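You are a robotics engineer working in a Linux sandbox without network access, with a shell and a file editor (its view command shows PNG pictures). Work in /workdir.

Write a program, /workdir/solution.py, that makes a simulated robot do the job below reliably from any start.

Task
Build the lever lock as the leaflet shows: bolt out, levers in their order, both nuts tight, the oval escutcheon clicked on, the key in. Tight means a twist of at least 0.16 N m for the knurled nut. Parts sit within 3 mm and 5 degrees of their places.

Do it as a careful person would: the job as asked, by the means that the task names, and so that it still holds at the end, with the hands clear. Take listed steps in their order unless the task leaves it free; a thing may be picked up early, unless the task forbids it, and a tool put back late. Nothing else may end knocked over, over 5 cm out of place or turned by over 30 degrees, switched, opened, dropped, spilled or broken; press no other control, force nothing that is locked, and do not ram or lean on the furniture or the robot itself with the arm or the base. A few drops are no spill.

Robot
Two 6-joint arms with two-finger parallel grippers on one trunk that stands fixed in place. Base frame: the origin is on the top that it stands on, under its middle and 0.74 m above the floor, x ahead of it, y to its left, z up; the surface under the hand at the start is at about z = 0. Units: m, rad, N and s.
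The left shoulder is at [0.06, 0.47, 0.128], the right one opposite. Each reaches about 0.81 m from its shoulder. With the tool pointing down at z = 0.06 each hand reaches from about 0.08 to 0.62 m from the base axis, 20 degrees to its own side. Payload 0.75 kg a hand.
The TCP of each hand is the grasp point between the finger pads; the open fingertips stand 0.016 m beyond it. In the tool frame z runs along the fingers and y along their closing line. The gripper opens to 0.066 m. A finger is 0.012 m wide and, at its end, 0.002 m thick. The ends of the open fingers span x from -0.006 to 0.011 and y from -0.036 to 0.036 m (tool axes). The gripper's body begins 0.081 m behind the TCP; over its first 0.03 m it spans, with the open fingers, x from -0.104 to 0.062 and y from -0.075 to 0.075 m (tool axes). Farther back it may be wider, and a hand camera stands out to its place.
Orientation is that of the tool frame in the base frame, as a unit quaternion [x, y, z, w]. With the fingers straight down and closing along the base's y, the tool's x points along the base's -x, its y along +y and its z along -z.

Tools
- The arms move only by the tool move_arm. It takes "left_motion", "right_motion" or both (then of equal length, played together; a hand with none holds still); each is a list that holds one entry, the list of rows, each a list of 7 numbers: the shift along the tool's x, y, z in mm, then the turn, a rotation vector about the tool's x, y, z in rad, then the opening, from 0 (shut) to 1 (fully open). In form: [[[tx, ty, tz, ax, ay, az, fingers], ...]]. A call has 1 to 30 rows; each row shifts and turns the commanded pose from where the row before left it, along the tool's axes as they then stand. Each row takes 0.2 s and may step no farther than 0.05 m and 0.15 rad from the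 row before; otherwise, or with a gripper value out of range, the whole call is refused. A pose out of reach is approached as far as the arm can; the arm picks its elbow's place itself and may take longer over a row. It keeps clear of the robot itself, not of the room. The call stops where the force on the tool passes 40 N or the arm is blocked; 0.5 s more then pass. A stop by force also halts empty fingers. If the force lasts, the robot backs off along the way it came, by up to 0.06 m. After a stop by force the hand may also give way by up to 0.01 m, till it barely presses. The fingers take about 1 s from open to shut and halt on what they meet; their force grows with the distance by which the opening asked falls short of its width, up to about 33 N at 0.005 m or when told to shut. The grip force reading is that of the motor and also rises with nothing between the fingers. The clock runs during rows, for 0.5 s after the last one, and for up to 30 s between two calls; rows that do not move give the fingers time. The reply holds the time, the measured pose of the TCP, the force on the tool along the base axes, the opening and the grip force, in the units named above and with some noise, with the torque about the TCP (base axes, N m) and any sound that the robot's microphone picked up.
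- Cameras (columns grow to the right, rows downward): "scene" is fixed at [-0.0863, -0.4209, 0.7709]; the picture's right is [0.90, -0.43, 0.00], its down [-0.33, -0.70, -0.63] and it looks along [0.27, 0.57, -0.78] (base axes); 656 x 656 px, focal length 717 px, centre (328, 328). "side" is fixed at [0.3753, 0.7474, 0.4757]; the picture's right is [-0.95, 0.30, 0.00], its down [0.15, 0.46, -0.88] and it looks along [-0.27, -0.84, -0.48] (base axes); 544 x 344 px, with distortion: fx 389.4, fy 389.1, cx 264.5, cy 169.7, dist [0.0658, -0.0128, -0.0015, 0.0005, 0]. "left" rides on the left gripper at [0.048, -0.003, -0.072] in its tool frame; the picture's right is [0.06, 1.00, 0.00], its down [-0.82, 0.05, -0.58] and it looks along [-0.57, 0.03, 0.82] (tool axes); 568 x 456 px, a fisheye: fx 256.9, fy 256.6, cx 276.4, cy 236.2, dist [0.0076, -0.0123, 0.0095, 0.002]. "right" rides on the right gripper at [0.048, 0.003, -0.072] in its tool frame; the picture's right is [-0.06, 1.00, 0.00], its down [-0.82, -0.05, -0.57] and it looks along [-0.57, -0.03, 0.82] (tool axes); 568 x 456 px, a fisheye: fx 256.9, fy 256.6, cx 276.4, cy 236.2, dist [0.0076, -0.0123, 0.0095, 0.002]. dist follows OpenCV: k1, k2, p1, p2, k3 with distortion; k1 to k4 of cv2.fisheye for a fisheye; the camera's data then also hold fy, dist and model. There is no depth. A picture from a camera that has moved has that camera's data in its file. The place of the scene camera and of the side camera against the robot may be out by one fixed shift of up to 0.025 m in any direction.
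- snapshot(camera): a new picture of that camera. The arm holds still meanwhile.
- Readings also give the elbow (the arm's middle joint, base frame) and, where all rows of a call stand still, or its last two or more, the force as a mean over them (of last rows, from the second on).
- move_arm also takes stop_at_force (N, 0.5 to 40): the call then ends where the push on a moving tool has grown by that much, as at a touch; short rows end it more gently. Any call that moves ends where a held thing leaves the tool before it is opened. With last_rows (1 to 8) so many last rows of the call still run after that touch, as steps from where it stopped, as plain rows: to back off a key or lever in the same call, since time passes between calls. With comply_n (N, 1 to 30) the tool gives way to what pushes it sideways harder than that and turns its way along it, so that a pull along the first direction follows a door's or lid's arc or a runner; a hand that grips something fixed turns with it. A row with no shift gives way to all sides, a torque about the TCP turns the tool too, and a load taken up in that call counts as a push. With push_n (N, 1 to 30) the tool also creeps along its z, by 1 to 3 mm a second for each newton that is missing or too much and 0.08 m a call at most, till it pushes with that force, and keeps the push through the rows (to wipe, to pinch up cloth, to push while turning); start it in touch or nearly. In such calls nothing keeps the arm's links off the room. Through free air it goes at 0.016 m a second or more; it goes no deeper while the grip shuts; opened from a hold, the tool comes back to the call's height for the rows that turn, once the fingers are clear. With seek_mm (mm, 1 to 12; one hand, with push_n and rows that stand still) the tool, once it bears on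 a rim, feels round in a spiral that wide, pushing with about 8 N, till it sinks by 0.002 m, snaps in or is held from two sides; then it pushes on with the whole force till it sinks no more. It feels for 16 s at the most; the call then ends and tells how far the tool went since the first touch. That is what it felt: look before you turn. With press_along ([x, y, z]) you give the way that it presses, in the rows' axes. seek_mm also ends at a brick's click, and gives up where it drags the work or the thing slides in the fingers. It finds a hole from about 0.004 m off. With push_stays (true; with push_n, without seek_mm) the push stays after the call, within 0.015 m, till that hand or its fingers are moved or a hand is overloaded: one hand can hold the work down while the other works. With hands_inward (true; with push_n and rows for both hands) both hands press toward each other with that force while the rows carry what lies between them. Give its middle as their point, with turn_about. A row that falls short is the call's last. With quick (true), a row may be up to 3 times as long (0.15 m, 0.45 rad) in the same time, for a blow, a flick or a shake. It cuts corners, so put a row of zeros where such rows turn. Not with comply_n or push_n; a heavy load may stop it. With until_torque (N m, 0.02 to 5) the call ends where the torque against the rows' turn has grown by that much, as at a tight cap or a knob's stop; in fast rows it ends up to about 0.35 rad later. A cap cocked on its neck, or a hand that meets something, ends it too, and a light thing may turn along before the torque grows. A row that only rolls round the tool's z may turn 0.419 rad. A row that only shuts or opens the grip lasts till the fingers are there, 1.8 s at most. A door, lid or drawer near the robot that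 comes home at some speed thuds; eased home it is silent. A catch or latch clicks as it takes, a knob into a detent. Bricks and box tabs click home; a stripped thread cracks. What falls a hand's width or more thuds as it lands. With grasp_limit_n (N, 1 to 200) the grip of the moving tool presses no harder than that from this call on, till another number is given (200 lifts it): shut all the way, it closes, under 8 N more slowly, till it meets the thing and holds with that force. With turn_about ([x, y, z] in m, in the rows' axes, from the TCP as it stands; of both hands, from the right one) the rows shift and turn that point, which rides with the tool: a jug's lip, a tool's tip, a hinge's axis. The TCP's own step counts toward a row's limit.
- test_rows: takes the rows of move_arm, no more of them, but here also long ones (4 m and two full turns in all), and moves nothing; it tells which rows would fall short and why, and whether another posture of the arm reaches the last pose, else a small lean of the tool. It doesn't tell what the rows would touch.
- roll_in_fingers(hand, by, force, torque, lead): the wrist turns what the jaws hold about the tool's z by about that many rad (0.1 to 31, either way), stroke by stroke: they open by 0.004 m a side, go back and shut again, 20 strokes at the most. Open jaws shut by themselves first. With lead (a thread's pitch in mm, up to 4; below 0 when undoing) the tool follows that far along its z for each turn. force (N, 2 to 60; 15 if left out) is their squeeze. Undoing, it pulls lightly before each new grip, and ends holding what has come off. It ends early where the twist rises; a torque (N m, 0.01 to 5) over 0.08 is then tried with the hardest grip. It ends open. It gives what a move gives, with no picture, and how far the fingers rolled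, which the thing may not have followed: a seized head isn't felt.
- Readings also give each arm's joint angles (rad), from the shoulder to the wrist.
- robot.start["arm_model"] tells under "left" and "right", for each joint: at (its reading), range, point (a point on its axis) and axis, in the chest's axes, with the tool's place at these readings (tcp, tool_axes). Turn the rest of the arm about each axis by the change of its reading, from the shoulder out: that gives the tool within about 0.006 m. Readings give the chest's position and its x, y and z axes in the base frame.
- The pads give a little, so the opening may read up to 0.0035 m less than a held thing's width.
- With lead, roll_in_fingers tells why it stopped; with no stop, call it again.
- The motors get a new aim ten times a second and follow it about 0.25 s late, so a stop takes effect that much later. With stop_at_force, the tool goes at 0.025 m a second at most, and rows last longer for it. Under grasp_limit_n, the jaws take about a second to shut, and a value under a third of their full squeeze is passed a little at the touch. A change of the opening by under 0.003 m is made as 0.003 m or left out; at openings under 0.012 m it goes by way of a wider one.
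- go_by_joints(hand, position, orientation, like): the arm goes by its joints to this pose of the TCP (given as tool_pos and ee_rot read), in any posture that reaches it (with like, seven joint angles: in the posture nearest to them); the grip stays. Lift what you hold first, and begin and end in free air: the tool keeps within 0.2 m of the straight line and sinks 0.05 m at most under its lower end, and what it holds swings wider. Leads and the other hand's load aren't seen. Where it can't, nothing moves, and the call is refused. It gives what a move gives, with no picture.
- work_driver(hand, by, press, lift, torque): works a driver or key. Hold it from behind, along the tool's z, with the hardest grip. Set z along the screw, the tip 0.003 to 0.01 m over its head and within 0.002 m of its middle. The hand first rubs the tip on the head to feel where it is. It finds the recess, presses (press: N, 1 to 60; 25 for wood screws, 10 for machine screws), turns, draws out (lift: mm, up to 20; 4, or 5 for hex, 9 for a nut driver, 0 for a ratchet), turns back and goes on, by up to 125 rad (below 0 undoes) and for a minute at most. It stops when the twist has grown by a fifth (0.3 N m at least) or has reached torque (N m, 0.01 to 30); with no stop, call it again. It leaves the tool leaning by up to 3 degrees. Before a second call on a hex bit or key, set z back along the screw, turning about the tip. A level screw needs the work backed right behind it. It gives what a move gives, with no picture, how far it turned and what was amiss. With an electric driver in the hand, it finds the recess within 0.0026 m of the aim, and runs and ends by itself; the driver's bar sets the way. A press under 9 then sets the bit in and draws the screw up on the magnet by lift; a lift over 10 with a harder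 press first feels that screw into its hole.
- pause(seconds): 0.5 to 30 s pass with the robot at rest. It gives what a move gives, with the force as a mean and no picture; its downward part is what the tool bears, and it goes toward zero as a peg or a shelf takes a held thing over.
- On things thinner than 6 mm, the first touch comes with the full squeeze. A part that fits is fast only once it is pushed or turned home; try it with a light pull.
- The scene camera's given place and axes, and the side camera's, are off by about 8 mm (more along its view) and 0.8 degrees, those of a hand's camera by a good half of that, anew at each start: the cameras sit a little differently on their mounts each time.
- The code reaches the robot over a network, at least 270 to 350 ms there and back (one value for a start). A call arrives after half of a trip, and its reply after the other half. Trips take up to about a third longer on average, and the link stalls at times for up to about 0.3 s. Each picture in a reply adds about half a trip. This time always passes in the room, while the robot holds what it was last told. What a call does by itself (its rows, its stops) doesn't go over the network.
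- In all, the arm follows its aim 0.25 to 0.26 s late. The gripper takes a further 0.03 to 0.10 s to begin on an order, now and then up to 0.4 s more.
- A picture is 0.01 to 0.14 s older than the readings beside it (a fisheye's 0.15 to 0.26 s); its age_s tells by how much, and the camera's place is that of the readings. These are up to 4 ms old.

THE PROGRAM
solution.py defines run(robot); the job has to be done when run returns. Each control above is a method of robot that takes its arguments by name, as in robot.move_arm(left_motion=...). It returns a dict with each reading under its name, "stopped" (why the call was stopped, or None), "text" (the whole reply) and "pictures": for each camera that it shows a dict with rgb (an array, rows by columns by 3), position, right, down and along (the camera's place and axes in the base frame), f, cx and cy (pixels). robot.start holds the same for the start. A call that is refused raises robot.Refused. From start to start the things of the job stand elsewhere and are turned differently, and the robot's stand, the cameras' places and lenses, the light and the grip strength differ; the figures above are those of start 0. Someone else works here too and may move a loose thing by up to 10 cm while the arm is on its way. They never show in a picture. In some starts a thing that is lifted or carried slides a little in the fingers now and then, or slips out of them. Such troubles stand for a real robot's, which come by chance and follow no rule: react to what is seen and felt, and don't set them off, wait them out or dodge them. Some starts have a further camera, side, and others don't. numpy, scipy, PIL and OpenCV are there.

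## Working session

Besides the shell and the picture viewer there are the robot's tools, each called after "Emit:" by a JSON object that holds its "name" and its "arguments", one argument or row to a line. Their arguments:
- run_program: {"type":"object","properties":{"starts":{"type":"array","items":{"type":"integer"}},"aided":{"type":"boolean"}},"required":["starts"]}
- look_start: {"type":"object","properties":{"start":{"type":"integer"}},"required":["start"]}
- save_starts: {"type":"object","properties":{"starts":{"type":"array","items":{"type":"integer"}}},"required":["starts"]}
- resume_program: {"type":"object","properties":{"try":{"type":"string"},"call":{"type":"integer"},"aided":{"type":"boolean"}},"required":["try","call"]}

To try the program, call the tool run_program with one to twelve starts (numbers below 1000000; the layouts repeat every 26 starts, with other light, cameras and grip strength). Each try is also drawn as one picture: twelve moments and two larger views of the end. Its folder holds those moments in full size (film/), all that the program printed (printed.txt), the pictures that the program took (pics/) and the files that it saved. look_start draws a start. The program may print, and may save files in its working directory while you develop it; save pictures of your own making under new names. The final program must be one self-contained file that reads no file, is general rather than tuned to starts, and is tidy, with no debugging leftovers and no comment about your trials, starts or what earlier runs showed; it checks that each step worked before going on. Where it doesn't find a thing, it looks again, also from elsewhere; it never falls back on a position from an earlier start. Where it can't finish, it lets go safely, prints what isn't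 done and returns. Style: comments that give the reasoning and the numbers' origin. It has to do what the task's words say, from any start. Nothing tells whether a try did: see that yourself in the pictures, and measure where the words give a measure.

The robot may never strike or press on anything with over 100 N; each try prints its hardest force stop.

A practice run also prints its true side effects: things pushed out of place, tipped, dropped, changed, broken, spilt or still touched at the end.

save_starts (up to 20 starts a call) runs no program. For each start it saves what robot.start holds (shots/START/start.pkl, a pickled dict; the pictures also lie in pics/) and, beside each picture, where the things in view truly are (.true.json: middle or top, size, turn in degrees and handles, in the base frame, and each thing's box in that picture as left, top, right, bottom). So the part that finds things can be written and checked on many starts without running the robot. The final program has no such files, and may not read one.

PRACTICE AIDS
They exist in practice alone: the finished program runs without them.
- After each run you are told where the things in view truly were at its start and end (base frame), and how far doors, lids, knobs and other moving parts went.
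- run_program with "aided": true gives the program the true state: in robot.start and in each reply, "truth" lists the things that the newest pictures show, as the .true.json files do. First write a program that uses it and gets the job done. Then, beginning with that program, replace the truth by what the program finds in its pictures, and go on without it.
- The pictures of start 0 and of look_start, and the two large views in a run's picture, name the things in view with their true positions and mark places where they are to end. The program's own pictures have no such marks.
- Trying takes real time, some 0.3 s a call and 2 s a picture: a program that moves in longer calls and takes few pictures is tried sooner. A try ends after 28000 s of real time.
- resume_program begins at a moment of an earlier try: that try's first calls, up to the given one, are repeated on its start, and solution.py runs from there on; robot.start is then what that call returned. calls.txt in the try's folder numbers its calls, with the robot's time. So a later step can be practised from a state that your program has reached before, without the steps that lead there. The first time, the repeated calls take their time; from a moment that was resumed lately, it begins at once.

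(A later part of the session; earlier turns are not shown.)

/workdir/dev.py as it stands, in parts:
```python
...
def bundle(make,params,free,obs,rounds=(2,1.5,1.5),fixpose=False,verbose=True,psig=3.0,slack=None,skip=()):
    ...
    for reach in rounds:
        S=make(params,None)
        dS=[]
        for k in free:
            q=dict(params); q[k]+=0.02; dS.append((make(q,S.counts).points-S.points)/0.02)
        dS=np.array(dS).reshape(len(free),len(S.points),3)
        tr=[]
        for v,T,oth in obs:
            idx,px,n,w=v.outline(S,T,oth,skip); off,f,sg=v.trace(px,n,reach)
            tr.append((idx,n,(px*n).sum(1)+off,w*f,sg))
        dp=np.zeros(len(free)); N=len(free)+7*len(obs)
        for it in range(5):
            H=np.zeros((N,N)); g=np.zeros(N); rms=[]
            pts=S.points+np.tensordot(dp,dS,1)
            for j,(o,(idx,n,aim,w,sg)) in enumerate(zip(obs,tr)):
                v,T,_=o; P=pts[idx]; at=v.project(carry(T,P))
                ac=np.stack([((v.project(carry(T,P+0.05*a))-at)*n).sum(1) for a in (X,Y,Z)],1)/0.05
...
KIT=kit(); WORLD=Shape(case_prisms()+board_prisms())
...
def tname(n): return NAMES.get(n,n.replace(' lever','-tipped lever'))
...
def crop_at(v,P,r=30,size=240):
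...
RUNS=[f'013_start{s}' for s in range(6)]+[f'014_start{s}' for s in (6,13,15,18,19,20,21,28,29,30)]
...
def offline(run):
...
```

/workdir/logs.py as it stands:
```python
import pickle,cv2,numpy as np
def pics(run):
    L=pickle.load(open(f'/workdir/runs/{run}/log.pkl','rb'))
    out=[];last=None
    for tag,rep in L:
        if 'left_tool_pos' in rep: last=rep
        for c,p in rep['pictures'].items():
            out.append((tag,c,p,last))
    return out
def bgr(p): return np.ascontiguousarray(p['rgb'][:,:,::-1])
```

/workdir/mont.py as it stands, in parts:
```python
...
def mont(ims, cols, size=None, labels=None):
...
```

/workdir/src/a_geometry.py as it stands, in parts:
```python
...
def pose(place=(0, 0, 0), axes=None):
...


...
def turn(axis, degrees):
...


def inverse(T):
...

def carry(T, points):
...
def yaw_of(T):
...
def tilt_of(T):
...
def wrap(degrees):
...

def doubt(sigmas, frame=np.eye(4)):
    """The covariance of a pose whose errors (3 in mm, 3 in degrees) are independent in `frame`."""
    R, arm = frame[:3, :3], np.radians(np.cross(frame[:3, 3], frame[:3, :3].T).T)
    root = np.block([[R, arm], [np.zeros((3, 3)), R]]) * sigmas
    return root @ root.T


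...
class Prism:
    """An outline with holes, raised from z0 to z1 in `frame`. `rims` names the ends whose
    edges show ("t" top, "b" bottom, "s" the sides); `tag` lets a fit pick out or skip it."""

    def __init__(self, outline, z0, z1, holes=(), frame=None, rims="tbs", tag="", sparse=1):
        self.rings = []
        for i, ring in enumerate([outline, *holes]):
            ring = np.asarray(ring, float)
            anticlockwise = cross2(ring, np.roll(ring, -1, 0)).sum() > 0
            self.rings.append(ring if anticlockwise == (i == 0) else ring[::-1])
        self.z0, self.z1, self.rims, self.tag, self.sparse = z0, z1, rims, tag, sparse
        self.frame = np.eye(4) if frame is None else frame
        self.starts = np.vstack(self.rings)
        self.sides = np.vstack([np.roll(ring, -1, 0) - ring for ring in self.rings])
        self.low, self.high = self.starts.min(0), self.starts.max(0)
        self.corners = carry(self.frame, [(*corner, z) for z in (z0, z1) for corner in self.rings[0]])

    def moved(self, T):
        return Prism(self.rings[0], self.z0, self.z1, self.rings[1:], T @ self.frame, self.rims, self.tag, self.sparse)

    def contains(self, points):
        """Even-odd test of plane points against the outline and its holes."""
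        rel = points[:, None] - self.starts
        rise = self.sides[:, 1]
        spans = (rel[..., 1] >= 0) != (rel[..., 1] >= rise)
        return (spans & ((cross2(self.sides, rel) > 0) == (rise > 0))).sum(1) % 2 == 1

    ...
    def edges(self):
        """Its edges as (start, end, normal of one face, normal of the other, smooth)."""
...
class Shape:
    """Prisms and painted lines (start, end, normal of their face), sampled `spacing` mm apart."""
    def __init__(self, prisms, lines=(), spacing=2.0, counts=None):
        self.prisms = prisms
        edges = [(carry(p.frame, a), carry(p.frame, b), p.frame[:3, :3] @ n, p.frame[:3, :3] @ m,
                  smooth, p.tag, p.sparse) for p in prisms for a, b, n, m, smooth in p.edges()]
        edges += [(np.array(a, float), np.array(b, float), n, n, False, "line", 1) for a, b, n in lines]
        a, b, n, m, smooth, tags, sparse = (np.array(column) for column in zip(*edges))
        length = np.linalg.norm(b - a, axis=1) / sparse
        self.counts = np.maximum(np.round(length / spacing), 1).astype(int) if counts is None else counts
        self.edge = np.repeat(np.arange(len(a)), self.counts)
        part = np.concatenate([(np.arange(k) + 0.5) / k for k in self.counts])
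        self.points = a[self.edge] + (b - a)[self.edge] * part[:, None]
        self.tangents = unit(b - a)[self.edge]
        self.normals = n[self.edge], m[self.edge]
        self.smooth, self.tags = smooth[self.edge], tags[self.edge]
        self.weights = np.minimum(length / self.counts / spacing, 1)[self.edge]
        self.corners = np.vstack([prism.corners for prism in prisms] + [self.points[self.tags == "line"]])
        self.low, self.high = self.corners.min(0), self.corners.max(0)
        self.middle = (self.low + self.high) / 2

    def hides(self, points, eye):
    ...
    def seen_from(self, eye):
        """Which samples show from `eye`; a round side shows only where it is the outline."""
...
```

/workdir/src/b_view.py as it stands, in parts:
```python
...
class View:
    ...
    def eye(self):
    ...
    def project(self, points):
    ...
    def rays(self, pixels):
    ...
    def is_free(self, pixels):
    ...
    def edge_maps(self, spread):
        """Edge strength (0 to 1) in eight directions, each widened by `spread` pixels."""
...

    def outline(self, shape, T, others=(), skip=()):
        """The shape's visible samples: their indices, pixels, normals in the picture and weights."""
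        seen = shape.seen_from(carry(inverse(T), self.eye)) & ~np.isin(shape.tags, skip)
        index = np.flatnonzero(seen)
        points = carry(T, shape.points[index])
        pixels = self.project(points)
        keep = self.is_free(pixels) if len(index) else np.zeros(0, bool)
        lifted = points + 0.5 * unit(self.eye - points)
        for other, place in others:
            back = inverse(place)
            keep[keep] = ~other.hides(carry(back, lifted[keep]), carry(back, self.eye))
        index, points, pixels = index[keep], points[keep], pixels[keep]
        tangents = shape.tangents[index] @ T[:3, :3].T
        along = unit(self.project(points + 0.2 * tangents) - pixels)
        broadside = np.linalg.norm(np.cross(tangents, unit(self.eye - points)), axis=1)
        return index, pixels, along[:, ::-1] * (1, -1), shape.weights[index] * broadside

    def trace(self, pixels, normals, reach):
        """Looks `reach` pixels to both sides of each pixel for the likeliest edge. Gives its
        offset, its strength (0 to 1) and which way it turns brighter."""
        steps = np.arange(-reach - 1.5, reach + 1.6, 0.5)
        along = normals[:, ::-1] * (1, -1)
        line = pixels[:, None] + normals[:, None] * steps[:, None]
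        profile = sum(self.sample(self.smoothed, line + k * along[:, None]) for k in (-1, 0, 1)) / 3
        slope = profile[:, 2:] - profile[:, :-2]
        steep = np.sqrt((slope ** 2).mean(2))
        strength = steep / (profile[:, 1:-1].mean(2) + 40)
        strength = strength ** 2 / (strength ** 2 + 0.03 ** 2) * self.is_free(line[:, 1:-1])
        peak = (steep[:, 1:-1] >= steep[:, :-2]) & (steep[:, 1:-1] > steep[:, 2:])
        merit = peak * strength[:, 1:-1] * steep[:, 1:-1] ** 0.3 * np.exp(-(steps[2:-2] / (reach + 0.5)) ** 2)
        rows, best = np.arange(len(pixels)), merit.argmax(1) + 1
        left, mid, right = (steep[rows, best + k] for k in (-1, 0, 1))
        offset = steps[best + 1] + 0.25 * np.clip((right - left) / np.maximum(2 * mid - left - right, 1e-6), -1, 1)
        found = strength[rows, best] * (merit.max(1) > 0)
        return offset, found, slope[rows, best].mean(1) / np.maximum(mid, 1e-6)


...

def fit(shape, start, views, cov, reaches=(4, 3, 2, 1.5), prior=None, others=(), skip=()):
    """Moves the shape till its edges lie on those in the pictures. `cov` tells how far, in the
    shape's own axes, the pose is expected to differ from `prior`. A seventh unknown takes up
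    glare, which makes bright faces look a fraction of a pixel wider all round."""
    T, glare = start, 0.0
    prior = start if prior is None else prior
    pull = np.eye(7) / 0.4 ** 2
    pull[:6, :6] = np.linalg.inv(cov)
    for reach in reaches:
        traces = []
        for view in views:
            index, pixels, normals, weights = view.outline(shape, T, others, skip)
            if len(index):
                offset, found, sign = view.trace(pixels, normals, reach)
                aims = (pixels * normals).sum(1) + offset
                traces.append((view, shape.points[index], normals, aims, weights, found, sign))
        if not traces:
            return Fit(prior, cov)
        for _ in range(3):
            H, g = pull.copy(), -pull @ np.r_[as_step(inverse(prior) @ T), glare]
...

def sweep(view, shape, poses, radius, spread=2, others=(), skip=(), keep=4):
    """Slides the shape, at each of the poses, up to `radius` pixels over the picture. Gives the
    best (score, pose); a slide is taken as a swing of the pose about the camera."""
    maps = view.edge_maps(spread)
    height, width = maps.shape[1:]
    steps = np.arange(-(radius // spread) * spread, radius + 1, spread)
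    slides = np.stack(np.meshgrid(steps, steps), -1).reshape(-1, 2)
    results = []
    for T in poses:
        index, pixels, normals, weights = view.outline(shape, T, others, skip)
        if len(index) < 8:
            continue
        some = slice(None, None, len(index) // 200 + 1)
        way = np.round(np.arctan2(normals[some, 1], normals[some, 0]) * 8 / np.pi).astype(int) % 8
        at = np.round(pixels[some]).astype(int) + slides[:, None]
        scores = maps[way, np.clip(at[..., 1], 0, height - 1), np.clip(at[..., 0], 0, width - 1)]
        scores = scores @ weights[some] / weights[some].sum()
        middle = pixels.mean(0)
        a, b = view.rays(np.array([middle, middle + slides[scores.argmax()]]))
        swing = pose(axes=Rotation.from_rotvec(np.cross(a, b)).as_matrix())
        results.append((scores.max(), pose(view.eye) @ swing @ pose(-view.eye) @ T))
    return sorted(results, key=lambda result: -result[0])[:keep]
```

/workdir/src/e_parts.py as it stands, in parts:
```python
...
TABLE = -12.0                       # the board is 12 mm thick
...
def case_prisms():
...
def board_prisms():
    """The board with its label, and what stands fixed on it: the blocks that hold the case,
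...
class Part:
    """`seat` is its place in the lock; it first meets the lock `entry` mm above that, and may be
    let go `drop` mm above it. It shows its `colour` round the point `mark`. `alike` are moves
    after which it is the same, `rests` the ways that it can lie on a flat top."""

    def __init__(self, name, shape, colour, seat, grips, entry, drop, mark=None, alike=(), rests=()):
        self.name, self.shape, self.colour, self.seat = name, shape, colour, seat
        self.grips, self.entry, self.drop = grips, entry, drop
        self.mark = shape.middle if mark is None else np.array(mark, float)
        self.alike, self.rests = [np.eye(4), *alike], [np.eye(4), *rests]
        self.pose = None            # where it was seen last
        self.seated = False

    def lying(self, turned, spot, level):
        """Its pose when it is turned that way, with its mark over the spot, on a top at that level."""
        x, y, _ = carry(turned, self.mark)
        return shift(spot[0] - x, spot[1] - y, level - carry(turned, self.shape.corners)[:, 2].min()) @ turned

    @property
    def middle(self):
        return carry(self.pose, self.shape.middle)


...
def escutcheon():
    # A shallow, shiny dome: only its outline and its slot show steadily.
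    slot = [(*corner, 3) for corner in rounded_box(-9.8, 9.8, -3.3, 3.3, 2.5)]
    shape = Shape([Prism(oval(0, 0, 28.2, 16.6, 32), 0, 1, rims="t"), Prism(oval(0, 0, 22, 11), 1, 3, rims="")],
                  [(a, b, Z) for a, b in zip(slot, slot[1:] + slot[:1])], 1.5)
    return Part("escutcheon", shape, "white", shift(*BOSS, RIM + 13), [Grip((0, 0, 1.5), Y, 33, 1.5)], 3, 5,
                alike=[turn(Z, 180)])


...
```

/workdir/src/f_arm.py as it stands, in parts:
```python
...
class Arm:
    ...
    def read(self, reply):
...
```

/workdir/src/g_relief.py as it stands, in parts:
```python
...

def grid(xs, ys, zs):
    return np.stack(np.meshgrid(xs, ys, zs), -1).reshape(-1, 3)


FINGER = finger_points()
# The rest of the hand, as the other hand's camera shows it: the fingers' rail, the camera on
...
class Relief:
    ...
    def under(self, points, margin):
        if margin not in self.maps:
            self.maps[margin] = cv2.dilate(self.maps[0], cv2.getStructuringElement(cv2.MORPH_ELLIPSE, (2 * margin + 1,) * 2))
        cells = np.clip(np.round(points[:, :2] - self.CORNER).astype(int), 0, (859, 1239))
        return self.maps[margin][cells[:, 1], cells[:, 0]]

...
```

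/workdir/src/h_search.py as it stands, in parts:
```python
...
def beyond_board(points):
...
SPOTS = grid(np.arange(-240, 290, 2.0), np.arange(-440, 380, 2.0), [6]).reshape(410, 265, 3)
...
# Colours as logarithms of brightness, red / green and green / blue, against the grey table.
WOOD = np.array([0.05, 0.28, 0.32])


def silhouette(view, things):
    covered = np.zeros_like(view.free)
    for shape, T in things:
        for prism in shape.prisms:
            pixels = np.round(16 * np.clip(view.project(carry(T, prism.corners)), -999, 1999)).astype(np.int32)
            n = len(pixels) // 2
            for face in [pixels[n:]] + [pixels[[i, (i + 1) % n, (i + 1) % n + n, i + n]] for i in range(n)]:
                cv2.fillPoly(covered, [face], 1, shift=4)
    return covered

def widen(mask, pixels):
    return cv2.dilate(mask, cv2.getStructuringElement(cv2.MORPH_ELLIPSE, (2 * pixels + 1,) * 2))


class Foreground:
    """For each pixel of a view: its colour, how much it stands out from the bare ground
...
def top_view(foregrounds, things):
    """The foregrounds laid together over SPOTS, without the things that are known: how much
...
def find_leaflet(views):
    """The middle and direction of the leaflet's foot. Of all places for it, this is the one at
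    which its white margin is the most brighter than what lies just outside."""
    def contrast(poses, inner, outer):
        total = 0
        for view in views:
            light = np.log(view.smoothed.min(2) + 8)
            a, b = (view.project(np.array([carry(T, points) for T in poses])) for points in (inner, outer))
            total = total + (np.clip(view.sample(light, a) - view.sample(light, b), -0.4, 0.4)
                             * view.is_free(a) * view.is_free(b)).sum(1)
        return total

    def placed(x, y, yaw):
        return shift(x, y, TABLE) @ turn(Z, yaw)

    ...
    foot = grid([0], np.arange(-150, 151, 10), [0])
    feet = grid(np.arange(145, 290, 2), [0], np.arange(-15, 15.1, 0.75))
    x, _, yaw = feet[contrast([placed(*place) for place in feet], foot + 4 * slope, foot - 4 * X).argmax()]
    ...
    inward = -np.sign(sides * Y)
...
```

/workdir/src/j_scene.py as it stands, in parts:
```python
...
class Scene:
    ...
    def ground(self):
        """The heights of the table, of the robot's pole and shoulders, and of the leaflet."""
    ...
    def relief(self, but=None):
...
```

```bash
cd /workdir && python3 - <<'E'
p='src/h_search.py'; s=open(p).read()
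s=s.replace("""WOOD = np.array([0.05, 0.28, 0.32])
""","""WOOD = np.array([0.05, 0.28, 0.32])
PAINTS = {"red": (0.1, 0.62, 0.12), "white": (0.55, 0.1, 0.07), "blue": (0.1, -0.14, -0.28),
          "black": (-0.4, 0.12, 0.08), "green": (0, -0.33, 0.46), "purple": (0.15, 0.43, -0.39)}
METALS = {"steel": (0, 0.08, 0.06), "brass": (0.2, 0.17, 0.42)}


def likeness(colour, name):
    \"\"\"From 0 to 1. A metal's brightness tells little, as it mirrors the lamps.\"\"\"
    usual, spread = (PAINTS[name], (0.4, 0.25, 0.2)) if name in PAINTS else (METALS[name], (1.0, 0.16, 0.28))
    return np.exp(-(((colour - usual) / spread) ** 2).sum(-1))
""")
s=s.replace("np.arange(145, 290, 2)","np.arange(130, 290, 2)")
s+='''

def candidates(part, stands_out, colour, count):
    """The spots that look most like the part's mark."""
    size = np.clip(np.ptp(part.shape.corners[:, :2], axis=0).min() / 6, 2.5, 12)
    merit = cv2.GaussianBlur((stands_out * likeness(colour, part.colour)).astype(np.float32), (0, 0), size)
    merit -= 0.5 * cv2.GaussianBlur(merit, (0, 0), 3 * size)
    peaks = np.argwhere((merit == widen(merit, 9)) & (merit > 0.04))
    return [SPOTS[i, j] for i, j in sorted(peaks, key=lambda peak: -merit[tuple(peak)])[:count]]


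def postures(part, spot, relief):
    """The ways in which the part may lie at the spot: flat, or leaning on the board's edge."""
    turns = [turn(Z, yaw) @ rest for rest in part.rests
             for yaw in range(0, 360 // (len(part.alike) if abs(rest[2, 2]) > 0.5 else 1), 12)]
    at_edge = abs(beyond_board(spot)) < np.ptp(part.shape.corners, axis=0).max() / 2 + 5
    levels = {float(relief.under(spot[None], 5)[0]), *((0.0, TABLE) if at_edge else ())}
    poses = [part.lying(turned, spot, level) for turned in turns for level in levels]
    if at_edge:
        edge = np.cross(Z, [beyond_board(spot + way) - beyond_board(spot) for way in (X, Y, Z)])
        poses += [part.lying(turn(edge, lean) @ turned, spot, TABLE) for turned in turns for lean in (12, 24, 36)]
    return poses


def outline_match(part, T, foregrounds, things):
    """By how much the part's silhouette stands out more than a narrow ring round it."""
    inside, outside = np.zeros(2), np.zeros(2)
    for foreground in foregrounds:
        own = silhouette(foreground.view, [(part.shape, T)])
        ring = (widen(own, 5) > widen(own, 1)) & (silhouette(foreground.view, things) == 0)
        for total, where in ((inside, own > 0), (outside, ring)):
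            values = foreground.stands_out[where & foreground.open]
            total += values.sum(), len(values)
    return inside[0] / max(inside[1], 1) - outside[0] / max(outside[1], 1)


def examine(part, spot, foregrounds, relief, things, poses=None):
    """The best fit of the part at the spot, rated by its edges and by its silhouette."""
    around = spot + grid([-20, 0, 20], [-20, 0, 20], [0])
    clear = [(f.view.is_free(f.view.project(around)).mean() ** 3 / np.linalg.norm(f.view.eye - spot) ** 2, f) for f in foregrounds]
    best = max(quality for quality, _ in clear)
    foregrounds = [f for quality, f in sorted(clear, key=lambda item: -item[0])[:4] if quality > 0.1 * best]
    views = [f.view for f in foregrounds]
    things = [(shape, T) for shape, T in things if np.linalg.norm(carry(T, shape.corners) - spot, axis=1).min() < 100]
    fits = []
    for view in views[:2]:
        scale = view.focal[0] / np.linalg.norm(view.eye - spot)
        for _, T in sweep(view, part.shape, poses or postures(part, spot, relief), int(14 * scale), round(1 + scale), keep=5):
            cov = doubt((4, 4, 4, 7, 7, 7), pose(part.shape.middle))
            found = fit(part.shape, T, views, cov, (6, 4, 3, 2, 1.5), others=things)
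            found.match = outline_match(part, found.pose, foregrounds, things)
            found.rating = found.support + 0.5 * found.match
            fits.append(found)
    return sorted(fits, key=lambda found: -found.rating)
'''
open(p,'w').write(s)
p='src/e_parts.py'; s=open(p).read()
s=s.replace('''Part("escutcheon", shape, "white"''','''Part("escutcheon", shape, "steel"''')
open(p,'w').write(s)
E
cat > t.py <<'E'
from dev import *
import time
from multiprocessing import Pool
cv2.setNumThreads(1)
ORDER=[9,3,4,5,6,7,8,2,12,1,10,11,0]
def one(r):
    out=[]; sc,V,T=offline(r); S=[v for e,v in V if 'close' not in e]; t=time.time()
    sc.leaflet=find_leaflet(S); g=sc.ground(); F=[Foreground(v,g) for v in S]
    fixed=[(Shape(case_prisms()[:2]+board_prisms()[4:8]+board_prisms()[2:3]),np.eye(4))]
    for i in ORDER:
        p=sc.parts[i]; so,col=top_view(F,fixed+sc.things()); rel=sc.relief(); res=[]
        for k,spot in enumerate(candidates(p,so,col,3)):
            f=examine(p,spot,F,rel,fixed+sc.things())
            if f:
                res.append((f[0],k))
                if f[0].rating>1.05: break
        if not res: out.append(f'{r} {p.name} NONE'); continue
        f,k=max(res,key=lambda x:x[0].rating); p.pose=f.pose
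        tr=T.get(tname(p.name))
        if tr:
            c,y,tl=min(tr,key=lambda t:np.linalg.norm(t[0]-p.middle)); d=np.linalg.norm(c-p.middle); dy=wrap(yaw_of(f.pose)-y)
            if len(p.alike)==2: dy=wrap(2*dy)/2
            if len(p.alike)>2 or tl>45: dy=0
            bad=d>6 or abs(dy)>10 or abs(tilt_of(f.pose)-tl)>12
        else: d=dy=tl=-1; bad=True
        out.append(f"{'BAD' if bad else 'ok '} {r[4:]} {p.name} k{k} s{f.support:.2f} m{f.match:.2f} n{f.count:.0f} d{d:.1f} yaw{dy:.0f} tilt{tilt_of(f.pose):.0f}/{tl} others {[round(x[0].rating,2) for x in res if x[0] is not f]}")
    pickle.dump([p.pose for p in sc.parts],open(f'v/found_{r}.pkl','wb'))
    out.append(f'{r} {time.time()-t:.0f}s'); return out
if __name__=='__main__':
    with Pool(2) as P: R=P.map(one,[r for r in RUNS if len(sys.argv)<2 or r.split('start')[1] in sys.argv[1:]])
    open('v/det.txt','w').write('\n'.join(l for o in R for l in o)+'\n')
E
export OMP_NUM_THREADS=1 OPENBLAS_NUM_THREADS=1; time python3 t.py 0 4 ; cat v/det.txt
```

```text
ok  start0 cap k0 s0.70 m0.80 n1742 d1.8 yaw-0 tilt0/0 others []
ok  start0 red lever k0 s0.92 m0.61 n763 d1.4 yaw0 tilt0/0 others []
ok  start0 white lever k0 s0.88 m0.61 n682 d1.2 yaw0 tilt0/0 others []
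ok  start0 blue lever k0 s0.93 m0.63 n686 d1.4 yaw0 tilt0/0 others []
ok  start0 black lever k0 s0.85 m0.55 n720 d1.3 yaw0 tilt1/0 others []
ok  start0 green lever k0 s0.92 m0.49 n554 d1.2 yaw0 tilt1/0 others []
ok  start0 purple lever k0 s0.92 m0.69 n680 d1.1 yaw0 tilt0/0 others []
ok  start0 bolt k0 s0.74 m0.59 n1221 d2.1 yaw-0 tilt6/6 others [np.float64(0.39), np.float64(0.38)]
ok  start0 escutcheon k0 s0.93 m0.73 n337 d0.2 yaw-0 tilt1/0 others []
ok  start0 ward block k2 s0.80 m0.74 n456 d1.0 yaw-0 tilt2/1 others [np.float64(0.7), np.float64(0.7)]
BAD start0 nut k0 s0.77 m0.70 n349 d4.6 yaw0 tilt4/180 others []
ok  start0 nut k0 s0.77 m0.67 n353 d1.4 yaw0 tilt3/0 others []
BAD start0 spring comb k1 s0.67 m0.55 n468 d292.8 yaw87 tilt4/0 others [np.float64(0.87), np.float64(0.87)]
013_start0 41s
ok  start4 cap k0 s0.68 m0.82 n1692 d1.6 yaw0 tilt0/0 others []
ok  start4 red lever k0 s0.90 m0.67 n758 d1.0 yaw0 tilt0/0 others []
ok  start4 white lever k0 s0.85 m0.73 n667 d1.3 yaw0 tilt1/0 others []
ok  start4 blue lever k0 s0.93 m0.71 n669 d1.2 yaw0 tilt0/0 others []
ok  start4 black lever k0 s0.89 m0.54 n695 d0.9 yaw0 tilt1/0 others []
ok  start4 green lever k0 s0.94 m0.65 n624 d1.0 yaw0 tilt1/0 others []
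ok  start4 purple lever k0 s0.92 m0.75 n694 d1.2 yaw0 tilt0/0 others []
ok  start4 bolt k1 s0.69 m0.43 n1220 d1.6 yaw-1 tilt31/31 others [np.float64(0.37), np.float64(0.38)]
ok  start4 escutcheon k0 s0.92 m0.73 n431 d0.1 yaw-0 tilt2/0 others []
BAD start4 ward block k2 s0.48 m0.44 n523 d7.8 yaw2 tilt15/18 others [np.float64(0.51), np.float64(0.48)]
BAD start4 nut k0 s0.80 m0.84 n344 d4.7 yaw0 tilt2/180 others []
BAD start4 nut k0 s0.76 m0.91 n344 d3.4 yaw0 tilt3/180 others []
BAD start4 spring comb k0 s0.72 m0.48 n687 d15.7 yaw19 tilt173/0 others [np.float64(0.62), np.float64(0.62)]
013_start4 41s
real	0m42.048s
user	1m20.430s
sys	0m1.322s
```

```bash
cd /workdir && cat > t2.py <<'E'
from dev import *
ims=[]
for a in sys.argv[1:]:
    s,i=map(int,a.split(':')); r=[r for r in RUNS if r.endswith('start%d'%s)][0]
    sc,V,T=offline(r); P=pickle.load(open(f'v/found_{r}.pkl','rb')); p=KIT[i]
    m=carry(P[i],p.shape.middle); c=min((t[0] for t in T[tname(p.name)]),key=lambda c:np.linalg.norm(c-m))
    for spot in ([c] if np.linalg.norm(c-m)<25 else [c,m]):
        S=sorted([v for e,v in V if 'close' not in e and v.is_free(v.project(spot)[None])[0]],key=lambda v:np.linalg.norm(v.eye-spot))[:2]
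        for v in S:
            im=crop_at(v,spot,45,225); u=v.project(spot); k=45*257/np.linalg.norm(spot-v.eye); o=im.copy()
            for q in v.project(carry(P[i],p.shape.points[p.shape.seen_from(carry(inverse(P[i]),v.eye))])):
                cv2.circle(o,tuple(int(round(x)) for x in np.clip((u+k-q)*225/(2*k),-99,999)),1,(0,0,255),-1)
            im=cv2.addWeighted(im,0.65,o,0.35,0); cv2.putText(im,a,(3,14),0,.5,(0,255,255)); ims.append(im)
cv2.imwrite('v/a.png',mont(ims,6))
E
python3 t2.py 0:0 0:10 4:1 4:0 4:10
```

```text
(no output)
```

View /workdir/v/a.png

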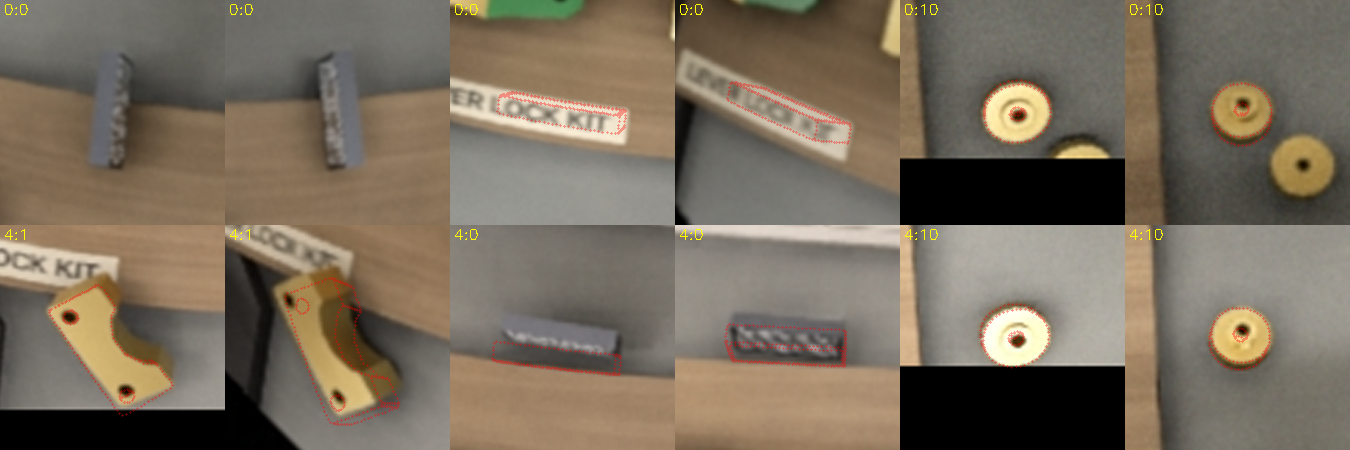

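```bash
cd /workdir && python3 - <<'E'
p='src/b_view.py'; s=open(p).read()
s=s.replace('''    def trace(self, pixels, normals, reach):''','''    def matches(self, outline, slides, spread):
        """For each slide of an outline over the picture, the weight of its samples that lie on edges."""
        _, pixels, normals, weights = outline
        maps, stride = self.edge_maps(spread), len(pixels) // 200 + 1
        way = np.round(np.arctan2(normals[::stride, 1], normals[::stride, 0]) * 8 / np.pi).astype(int) % 8
        at = np.round(pixels[::stride] + slides[:, None]).astype(int)
        at = np.clip(at, 0, (maps.shape[2] - 1, maps.shape[1] - 1))
        return maps[way, at[..., 1], at[..., 0]] @ weights[::stride] * stride

    def trace(self, pixels, normals, reach):''')
a=s.index("    maps = view.edge_maps(spread)\n    height")
s=s[:a]+'''    steps = np.arange(-(radius // spread) * spread, radius + 1, spread)
    slides = grid(steps, steps, [0])[:, :2]
    results = []
    for T in poses:
        outline = _, pixels, _, weights = view.outline(shape, T, others)
        if len(pixels) < 8:
            continue
        scores = view.matches(outline, slides, spread) / weights.sum()
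        middle = pixels.mean(0)
        a, b = view.rays(np.array([middle, middle + slides[scores.argmax()]]))
        swing = pose(axes=Rotation.from_rotvec(np.cross(a, b)).as_matrix())
        results.append((scores.max(), pose(view.eye) @ swing @ pose(-view.eye) @ T))
    return sorted(results, key=lambda result: -result[0])[:keep]


def slide(views, shape, T, radius):
    """Slides the shape level by up to `radius` mm, in all views at once; gives the best (score, pose)."""
    steps = np.linspace(-radius, radius, 13)
    shifts, middle = grid(steps, steps, [0]), carry(T, shape.middle)
    scores, count = 0, 10
    for view in views:
        outline = view.outline(shape, T)
        if len(outline[0]):
            spread = int(np.clip(round(0.8 * radius / 6 * view.focal[0] / np.linalg.norm(view.eye - middle)), 1, 4))
            scores = scores + view.matches(outline, view.project(middle + shifts) - view.project(middle), spread)
            count += outline[3].sum()
    return np.max(scores) / count, pose(shifts[np.argmax(scores)]) @ T
'''
s=s.replace("def sweep(view, shape, poses, radius, spread=2, others=(), skip=(), keep=4):","def sweep(view, shape, poses, radius, spread=2, others=(), keep=4):")
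s=s.replace("def outline(self, shape, T, others=(), skip=()):","def outline(self, shape, T, others=()):")
s=s.replace("""        seen = shape.seen_from(carry(inverse(T), self.eye)) & ~np.isin(shape.tags, skip)
        index = np.flatnonzero(seen)
""","""        index = np.flatnonzero(shape.seen_from(carry(inverse(T), self.eye)))
""")
s=s.replace("prior=None, others=(), skip=()):","prior=None, others=()):").replace("view.outline(shape, T, others, skip)","view.outline(shape, T, others)")
open(p,'w').write(s)

p='src/g_relief.py'; s=open(p).read()
g='''def grid(xs, ys, zs):
    return np.stack(np.meshgrid(xs, ys, zs), -1).reshape(-1, 3)


'''
s=s.replace(g,'')
s=s.replace('''            self.maps[margin] = cv2.dilate(self.maps[0], cv2.getStructuringElement(cv2.MORPH_ELLIPSE, (2 * margin + 1,) * 2))
''','''            self.maps[margin] = widen(self.maps[0], margin) if margin > 0 else -widen(-self.maps[0], -margin)
''')
open(p,'w').write(s)

p='src/h_search.py'; s=open(p).read()
w='''def widen(mask, pixels):
    return cv2.dilate(mask, cv2.getStructuringElement(cv2.MORPH_ELLIPSE, (2 * pixels + 1,) * 2))


'''
s=s.replace(w,'')
a=s.index("def postures(")
s=s[:a]+'''def postures(part, spot, relief):
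    """The ways in which the part may lie at the spot, in groups of (how far it may be tilted from
    them, poses): flat in each of its rests, or leaning on the board's edge."""
    at_edge = abs(beyond_board(spot)) < np.ptp(part.shape.corners, axis=0).max() / 2 + 5
    edge = np.cross(Z, [beyond_board(spot + way) - beyond_board(spot) for way in (X, Y, Z)])
    for rest in part.rests:
        turns = [turn(Z, yaw) @ rest for yaw in range(0, 360 // (len(part.alike) if abs(rest[2, 2]) > 0.5 else 1), 10)]
        for level in {float(relief.under(spot[None], 5)[0]), *((0.0, TABLE) if at_edge else ())}:
            yield 1, [part.lying(turned, spot, level) for turned in turns]
        if at_edge:
            yield 6, [part.lying(turn(edge, lean) @ turned, spot, TABLE) for turned in turns for lean in (9, 20, 31)]


def unrest(part, T, relief):
    """By how many mm the part would be sunk into what is under it, or hang in the air."""
    points = carry(T, part.shape.skin)
    clear = points[:, 2] - relief.under(points, 2)
    sunk, hanging = (relief.under(points, -2) - points[:, 2]).max(), clear.min()
    if min(np.degrees(np.arccos(min(rest[2] @ (part.alike[-1] if flip else np.eye(4))[:, :3] @ T[2, :3], 1)))
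           for rest in part.rests for flip in (0, 1)) > 6 and len(part.alike) < 3:
        # A leaning part has to touch something higher up, too.
        hanging = max(hanging, clear[points[:, 2] - clear > points[:, 2].min() + 2].min(initial=6))
    return max(sunk - 1, 0) + max(hanging - 1, 0)


def outline_match(part, T, foregrounds, things):
    """By how much the part's silhouette stands out more than a narrow ring round it."""
    inside, outside = np.zeros(2), np.zeros(2)
    for foreground in foregrounds:
        own = silhouette(foreground.view, [(part.shape, T)])
        ring = (widen(own, 5) > widen(own, 1)) & (silhouette(foreground.view, things) == 0)
        for total, where in ((inside, own > 0), (outside, ring)):
            values = foreground.stands_out[where & foreground.open]
            total += values.sum(), len(values)
    return inside[0] / max(inside[1], 1) - outside[0] / max(outside[1], 1)


def examine(part, spot, foregrounds, relief, things):
    """Fits of the part at the spot, best first, rated by its edges, by its silhouette and by
    whether it could rest like that."""
    around = spot + grid([-20, 0, 20], [-20, 0, 20], [0])
    clear = [(f.view.is_free(f.view.project(around)).mean() ** 3 / np.linalg.norm(f.view.eye - spot) ** 2, f) for f in foregrounds]
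    best = max(quality for quality, _ in clear)
    foregrounds = [f for quality, f in sorted(clear, key=lambda item: -item[0])[:3] if quality > 0.15 * best]
    views = [f.view for f in foregrounds]
    things = [(shape, T) for shape, T in things if np.linalg.norm(carry(T, shape.corners) - spot, axis=1).min() < 100]
    guesses = []
    for tilt, poses in postures(part, spot, relief):
        slid = [slide(views[:2], part.shape, T, 12) for T in poses]
        slid = [(score - 0.02 * unrest(part, T, relief), T, tilt) for score, T in slid]
        guesses += sorted(slid, key=lambda guess: -guess[0])[:3]
    fits = []
    for _, T, tilt in sorted(guesses, key=lambda guess: -guess[0])[:12]:
        cov = doubt((4, 4, 0.3 + 0.4 * tilt, tilt, tilt, 6), pose(part.shape.middle, T[:3, :3].T))
        found = fit(part.shape, T, views, cov, (5, 4, 3, 2, 1.5), others=things)
        found.match = outline_match(part, found.pose, foregrounds, things)
        found.unrest = unrest(part, found.pose, relief)
        found.rating = found.support + 0.5 * found.match - 0.04 * found.unrest
        fits.append(found)
    return sorted(fits, key=lambda found: -found.rating)
'''
s=s.replace('''    if min(np.degrees(np.arccos(min(rest[2] @ (part.alike[-1] if flip else np.eye(4))[:, :3] @ T[2, :3], 1)))
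           for rest in part.rests for flip in (0, 1)) > 6 and len(part.alike) < 3:
''','''    if part.leaning(T) > 6:
''')
open(p,'w').write(s)

p='src/a_geometry.py'; s=open(p).read()
s=s.replace("def doubt(",g+w+"def doubt(")
s=s.replace('''        edges = [(carry(p.frame, a), carry(p.frame, b), p.frame[:3, :3] @ n, p.frame[:3, :3] @ m,
                  smooth, p.tag, p.sparse) for p in prisms for a, b, n, m, smooth in p.edges()]
        edges += [(np.array(a, float), np.array(b, float), n, n, False, "line", 1) for a, b, n in lines]
        a, b, n, m, smooth, tags, sparse =''','''        edges = [(carry(p.frame, a), carry(p.frame, b), p.frame[:3, :3] @ n, p.frame[:3, :3] @ m, smooth, p.sparse)
                 for p in prisms for a, b, n, m, smooth in p.edges()]
        edges += [(np.array(a, float), np.array(b, float), n, n, False, 1) for a, b, n in lines]
        a, b, n, m, smooth, sparse =''')
s=s.replace("self.smooth, self.tags = smooth[self.edge], tags[self.edge]","self.smooth = smooth[self.edge]")
s=s.replace('''        self.corners = np.vstack([prism.corners for prism in prisms] + [self.points[self.tags == "line"]])
        self.low, self.high = self.corners.min(0), self.corners.max(0)
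        self.middle = (self.low + self.high) / 2
''','''        self.corners = np.vstack([prism.corners for prism in prisms] or [self.points])
        self.skin = np.vstack([self.points] + [prism.skin() for prism in prisms])
        self.middle = (self.corners.min(0) + self.corners.max(0)) / 2
''')
s=s.replace('''    def contains(self, points):''','''    def skin(self):
        """Points at most 4 mm apart round both of its ends."""
        round_ = np.vstack([a + side * np.linspace(0, 1, int(np.linalg.norm(side) / 4) + 1, False)[:, None]
                            for a, side in zip(self.starts, self.sides)])
        return carry(self.frame, np.vstack([np.c_[round_, np.full(len(round_), z)] for z in (self.z0, self.z1)]))

    def contains(self, points):''')
s=s.replace('''("t" top, "b" bottom, "s" the sides); `tag` lets a fit pick out or skip it."""''','''("t" top, "b" bottom, "s" the sides); they are sampled `sparse` times more thinly."""''')
s=s.replace('rims="tbs", tag="", sparse=1','rims="tbs", sparse=1').replace("self.z0, self.z1, self.rims, self.tag, self.sparse = z0, z1, rims, tag, sparse","self.z0, self.z1, self.rims, self.sparse = z0, z1, rims, sparse").replace("self.rims, self.tag, self.sparse)","self.rims, self.sparse)")
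open(p,'w').write(s)

p='src/e_parts.py'; s=open(p).read()
s=s.replace('''    @property
    def middle(self):''','''    def leaning(self, T):
        """By how many degrees that pose is tilted from the nearest way of lying flat."""
        return min(tilt_of(T @ alike @ inverse(rest)) for rest in self.rests for alike in self.alike)

    @property
    def middle(self):''')
open(p,'w').write(s)
s=open('dev.py').read().replace("v.outline(S,T,oth,skip)","v.outline(S,T,oth)"); open('dev.py','w').write(s)
s=open('t.py').read()
s=s.replace("board_prisms()[4:8]+board_prisms()[2:3]","board_prisms()[4:8]+board_prisms()[1:3]").replace("n{f.count:.0f} d","u{f.unrest:.1f} n{f.count:.0f} d").replace("[round(x[0].rating,2) for","[float(round(x[0].rating,2)) for").replace("if f[0].rating>1.05","if f[0].rating>1.0")
open('t.py','w').write(s)
E
export OMP_NUM_THREADS=1 OPENBLAS_NUM_THREADS=1; time python3 t.py; grep -c ^ok v/det.txt; grep -vE "^ok" v/det.txt; grep -E "^ok.*(comb|ward|bolt)" v/det.txt | cut -c5-
```

```text
195
BAD start0 spring comb k1 s0.61 m0.53 u0.0 n491 d155.1 yaw87 tilt6/0 others [0.8, 0.8]
013_start0 34s
BAD start1 bolt k0 s0.25 m0.36 u0.0 n888 d356.1 yaw-5 tilt91/28 others [0.39, 0.35]
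BAD start1 nut k2 s0.41 m0.50 u2.0 n161 d314.8 yaw0 tilt90/0 others [0.41, -0.5]
013_start1 33s
013_start2 39s
013_start3 33s
BAD start4 ward block k2 s0.38 m0.40 u0.0 n479 d8.5 yaw-155 tilt90/18 others [0.48, 0.45]
BAD start4 spring comb k0 s0.67 m0.44 u0.0 n501 d16.2 yaw12 tilt175/0 others [0.6, 0.69]
013_start4 33s
013_start5 40s
BAD start6 nut k1 s0.58 m0.49 u0.0 n228 d538.1 yaw0 tilt91/90 others [0.75, 0.28]
BAD start6 spring comb k1 s0.57 m0.37 u0.0 n487 d268.3 yaw5 tilt5/0 others [0.48, 0.58]
014_start6 39s
014_start13 34s
BAD start15 spring comb k0 s0.57 m0.56 u0.0 n509 d0.6 yaw2 tilt179/0 others [0.61, 0.29]
014_start15 43s
BAD start18 black lever k0 s0.69 m0.51 u0.0 n482 d6.6 yaw0 tilt0/0 others [0.59, 0.37]
014_start18 34s
014_start19 33s
014_start20 38s
BAD start21 nut k0 s0.59 m0.72 u0.0 n274 d1.0 yaw0 tilt0/180 others [0.86, 0.66]
014_start21 26s
BAD start28 cap k0 s0.23 m0.55 u0.0 n1327 d16.5 yaw90 tilt1/0 others [0.21, 0.19]
014_start28 39s
BAD start29 black lever k0 s0.69 m0.45 u0.0 n446 d6.4 yaw-0 tilt1/0 others [0.4, 0.5]
014_start29 33s
BAD start30 spring comb k0 s0.72 m0.40 u0.0 n511 d15.7 yaw13 tilt176/0 others [0.78, 0.72]
014_start30 35s
start0 bolt k0 s0.73 m0.58 u0.0 n923 d1.3 yaw-1 tilt5/6 others []
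start0 ward block k2 s0.82 m0.72 u0.0 n343 d1.1 yaw-0 tilt3/1 others [0.67, 0.66]
start1 ward block k1 s0.80 m0.69 u0.0 n547 d0.9 yaw0 tilt0/0 others [0.43]
start1 spring comb k2 s0.72 m0.12 u0.7 n542 d1.2 yaw0 tilt99/98 others [0.72, 0.71]
start2 bolt k1 s0.83 m0.88 u0.1 n860 d1.7 yaw-0 tilt1/0 others [0.39]
start2 ward block k1 s0.81 m0.83 u0.0 n507 d1.1 yaw-0 tilt0/0 others [0.49]
start2 spring comb k0 s0.73 m0.48 u0.0 n574 d1.4 yaw0 tilt89/90 others [0.46, 0.43]
start3 bolt k0 s0.81 m0.67 u0.0 n870 d1.4 yaw-0 tilt0/0 others []
start3 ward block k2 s0.84 m0.71 u0.0 n491 d1.1 yaw0 tilt1/0 others [0.4, 0.43]
start3 spring comb k0 s0.74 m0.53 u0.0 n430 d1.7 yaw0 tilt23/24 others []
start4 bolt k1 s0.70 m0.40 u0.0 n920 d1.7 yaw-1 tilt31/31 others [0.32, 0.31]
start5 bolt k0 s0.65 m0.58 u0.0 n866 d0.9 yaw1 tilt12/14 others [0.4, 0.49]
start5 ward block k1 s0.77 m0.63 u0.2 n461 d1.5 yaw-0 tilt0/0 others [0.42]
start5 spring comb k0 s0.72 m0.46 u0.0 n574 d1.1 yaw0 tilt90/90 others [0.77, 0.63]
start6 bolt k0 s0.74 m0.47 u2.4 n900 d4.0 yaw-1 tilt12/13 others [0.6, 0.5]
start6 ward block k0 s0.86 m0.83 u0.0 n299 d1.4 yaw1 tilt1/0 others []
start13 bolt k0 s0.83 m0.68 u1.1 n871 d2.4 yaw0 tilt1/0 others []
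start13 ward block k2 s0.77 m0.44 u3.1 n310 d1.0 yaw2 tilt21/20 others [0.43, 0.48]
start13 spring comb k0 s0.66 m0.63 u0.1 n506 d0.8 yaw-0 tilt0/0 others [0.57, 0.57]
start15 bolt k1 s0.71 m0.54 u0.7 n940 d1.3 yaw-1 tilt11/13 others [0.36, 0.61]
start15 ward block k1 s0.76 m0.55 u0.0 n377 d0.6 yaw0 tilt1/2 others [0.45]
start18 bolt k0 s0.75 m0.64 u0.0 n915 d1.4 yaw-0 tilt1/0 others []
start18 ward block k0 s0.66 m0.81 u0.4 n538 d1.8 yaw1 tilt0/0 others []
start18 spring comb k1 s0.63 m0.50 u0.0 n586 d2.9 yaw0 tilt90/90 others [0.73, 0.83]
start19 bolt k0 s0.77 m0.22 u0.9 n860 d2.7 yaw0 tilt14/14 others [0.47, 0.46]
start19 ward block k0 s0.82 m0.81 u0.0 n537 d0.7 yaw-0 tilt0/0 others []
start19 spring comb k0 s0.68 m0.71 u0.0 n512 d1.3 yaw-1 tilt1/0 others []
start20 bolt k2 s0.77 m0.86 u0.9 n879 d2.1 yaw-0 tilt0/0 others [0.34, 0.33]
start20 ward block k2 s0.69 m0.68 u0.0 n348 d0.8 yaw-1 tilt23/22 others [0.44, 0.41]
start20 spring comb k0 s0.69 m0.57 u0.0 n577 d1.0 yaw0 tilt90/90 others [0.94, 0.79]
start21 bolt k0 s0.75 m0.76 u0.0 n887 d2.0 yaw0 tilt1/0 others []
start21 ward block k2 s0.73 m0.64 u0.0 n110 d1.3 yaw-1 tilt25/23 others [0.42, 0.4]
start21 spring comb k0 s0.76 m0.48 u0.0 n503 d1.1 yaw1 tilt1/0 others [0.51, 0.43]
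start28 bolt k1 s0.80 m0.85 u0.7 n864 d2.1 yaw-0 tilt1/0 others [0.48]
start28 ward block k0 s0.76 m0.84 u0.0 n535 d0.7 yaw-0 tilt0/0 others []
start28 spring comb k2 s0.65 m0.42 u0.0 n572 d3.4 yaw0 tilt97/90 others [0.57, 0.61]
start29 bolt k0 s0.81 m0.67 u0.0 n869 d0.9 yaw-1 tilt1/0 others []
start29 ward block k1 s0.62 m0.71 u0.0 n465 d4.1 yaw1 tilt1/0 others [0.42, 0.5]
start29 spring comb k0 s0.71 m0.54 u0.0 n384 d0.5 yaw1 tilt24/24 others [0.82, 0.66]
start30 bolt k0 s0.65 m0.48 u0.5 n838 d2.1 yaw-1 tilt31/31 others [0.36, 0.32]
start30 ward block k2 s0.74 m0.62 u0.0 n375 d1.6 yaw-1 tilt18/18 others [0.45, 0.48]
real	4m47.753s
user	9m17.822s
sys	0m6.074s
```

```bash
cd /workdir && python3 t2.py 0:0 1:2 4:1 4:0 6:11 6:0 18:6 21:10 28:9 15:0
```

```text
(no output)
```

View /workdir/v/a.png

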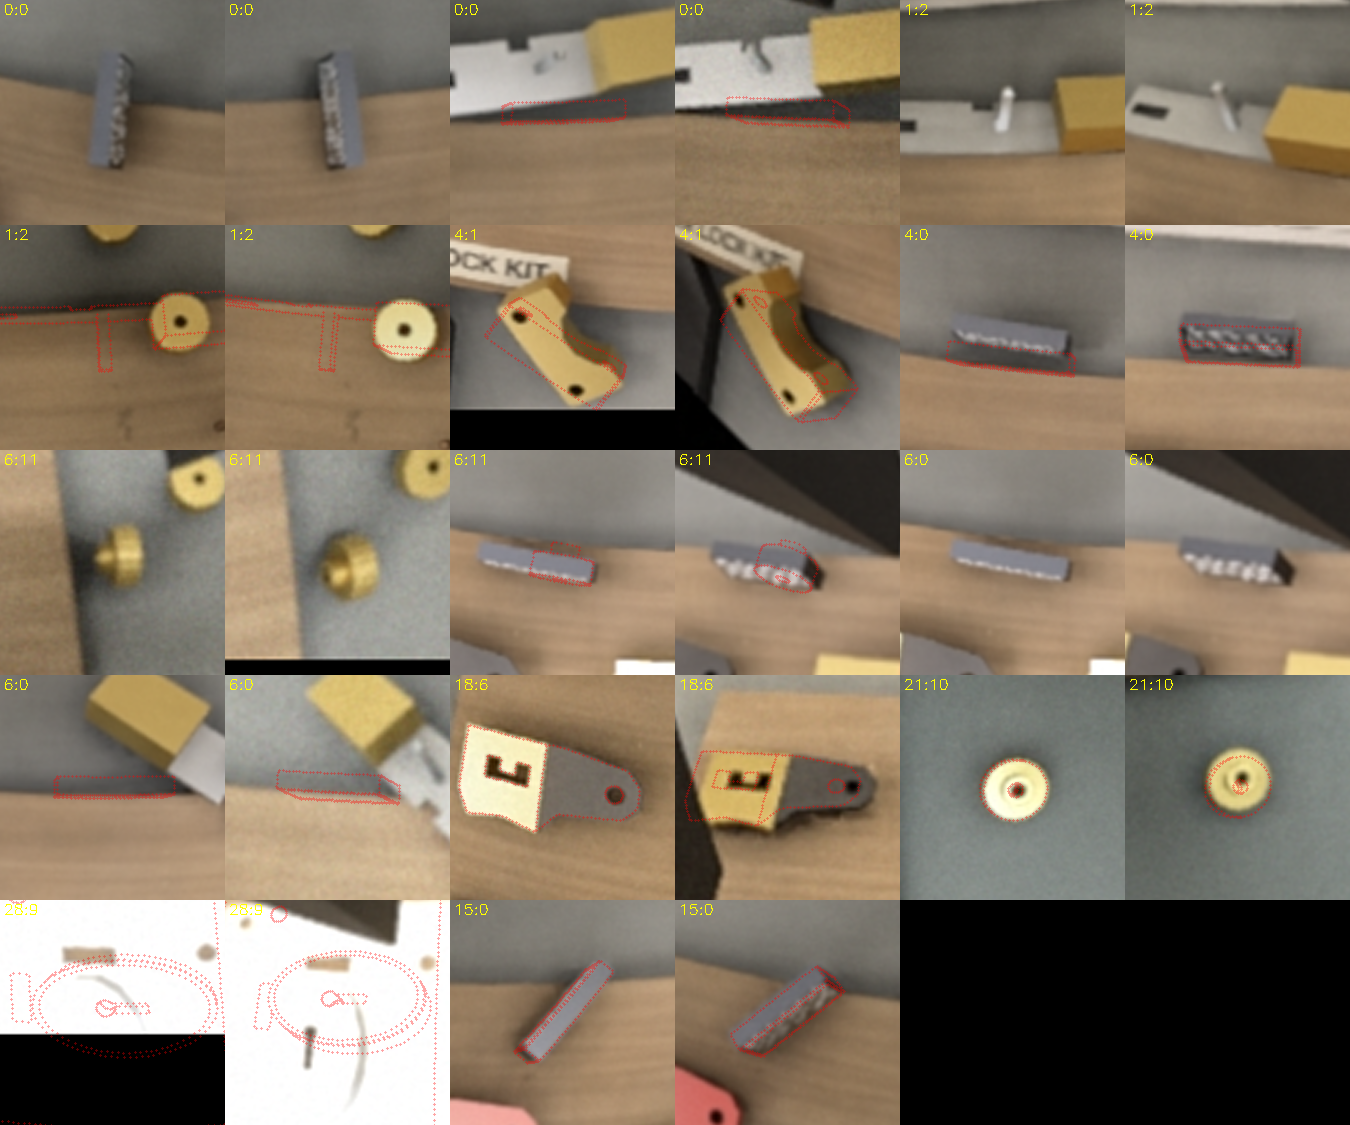

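```bash
cd /workdir && cat > t3.py <<'E'
from dev import *
ims=[]
for r in RUNS[6:]:
    sc,V,T=offline(r)
    for e,v in V:
        if e.get('close')==0:
            c,y,tl=T['spring comb'][0]; v.free[:]=1; im=crop_at(v,c,30,270); cv2.putText(im,f'{r[9:]} tilt {tl}',(3,14),0,.5,(0,255,255)); ims.append(im)
cv2.imwrite('v/a.png',mont(ims,5))
E
python3 t3.py
```

```text
(no output)
```

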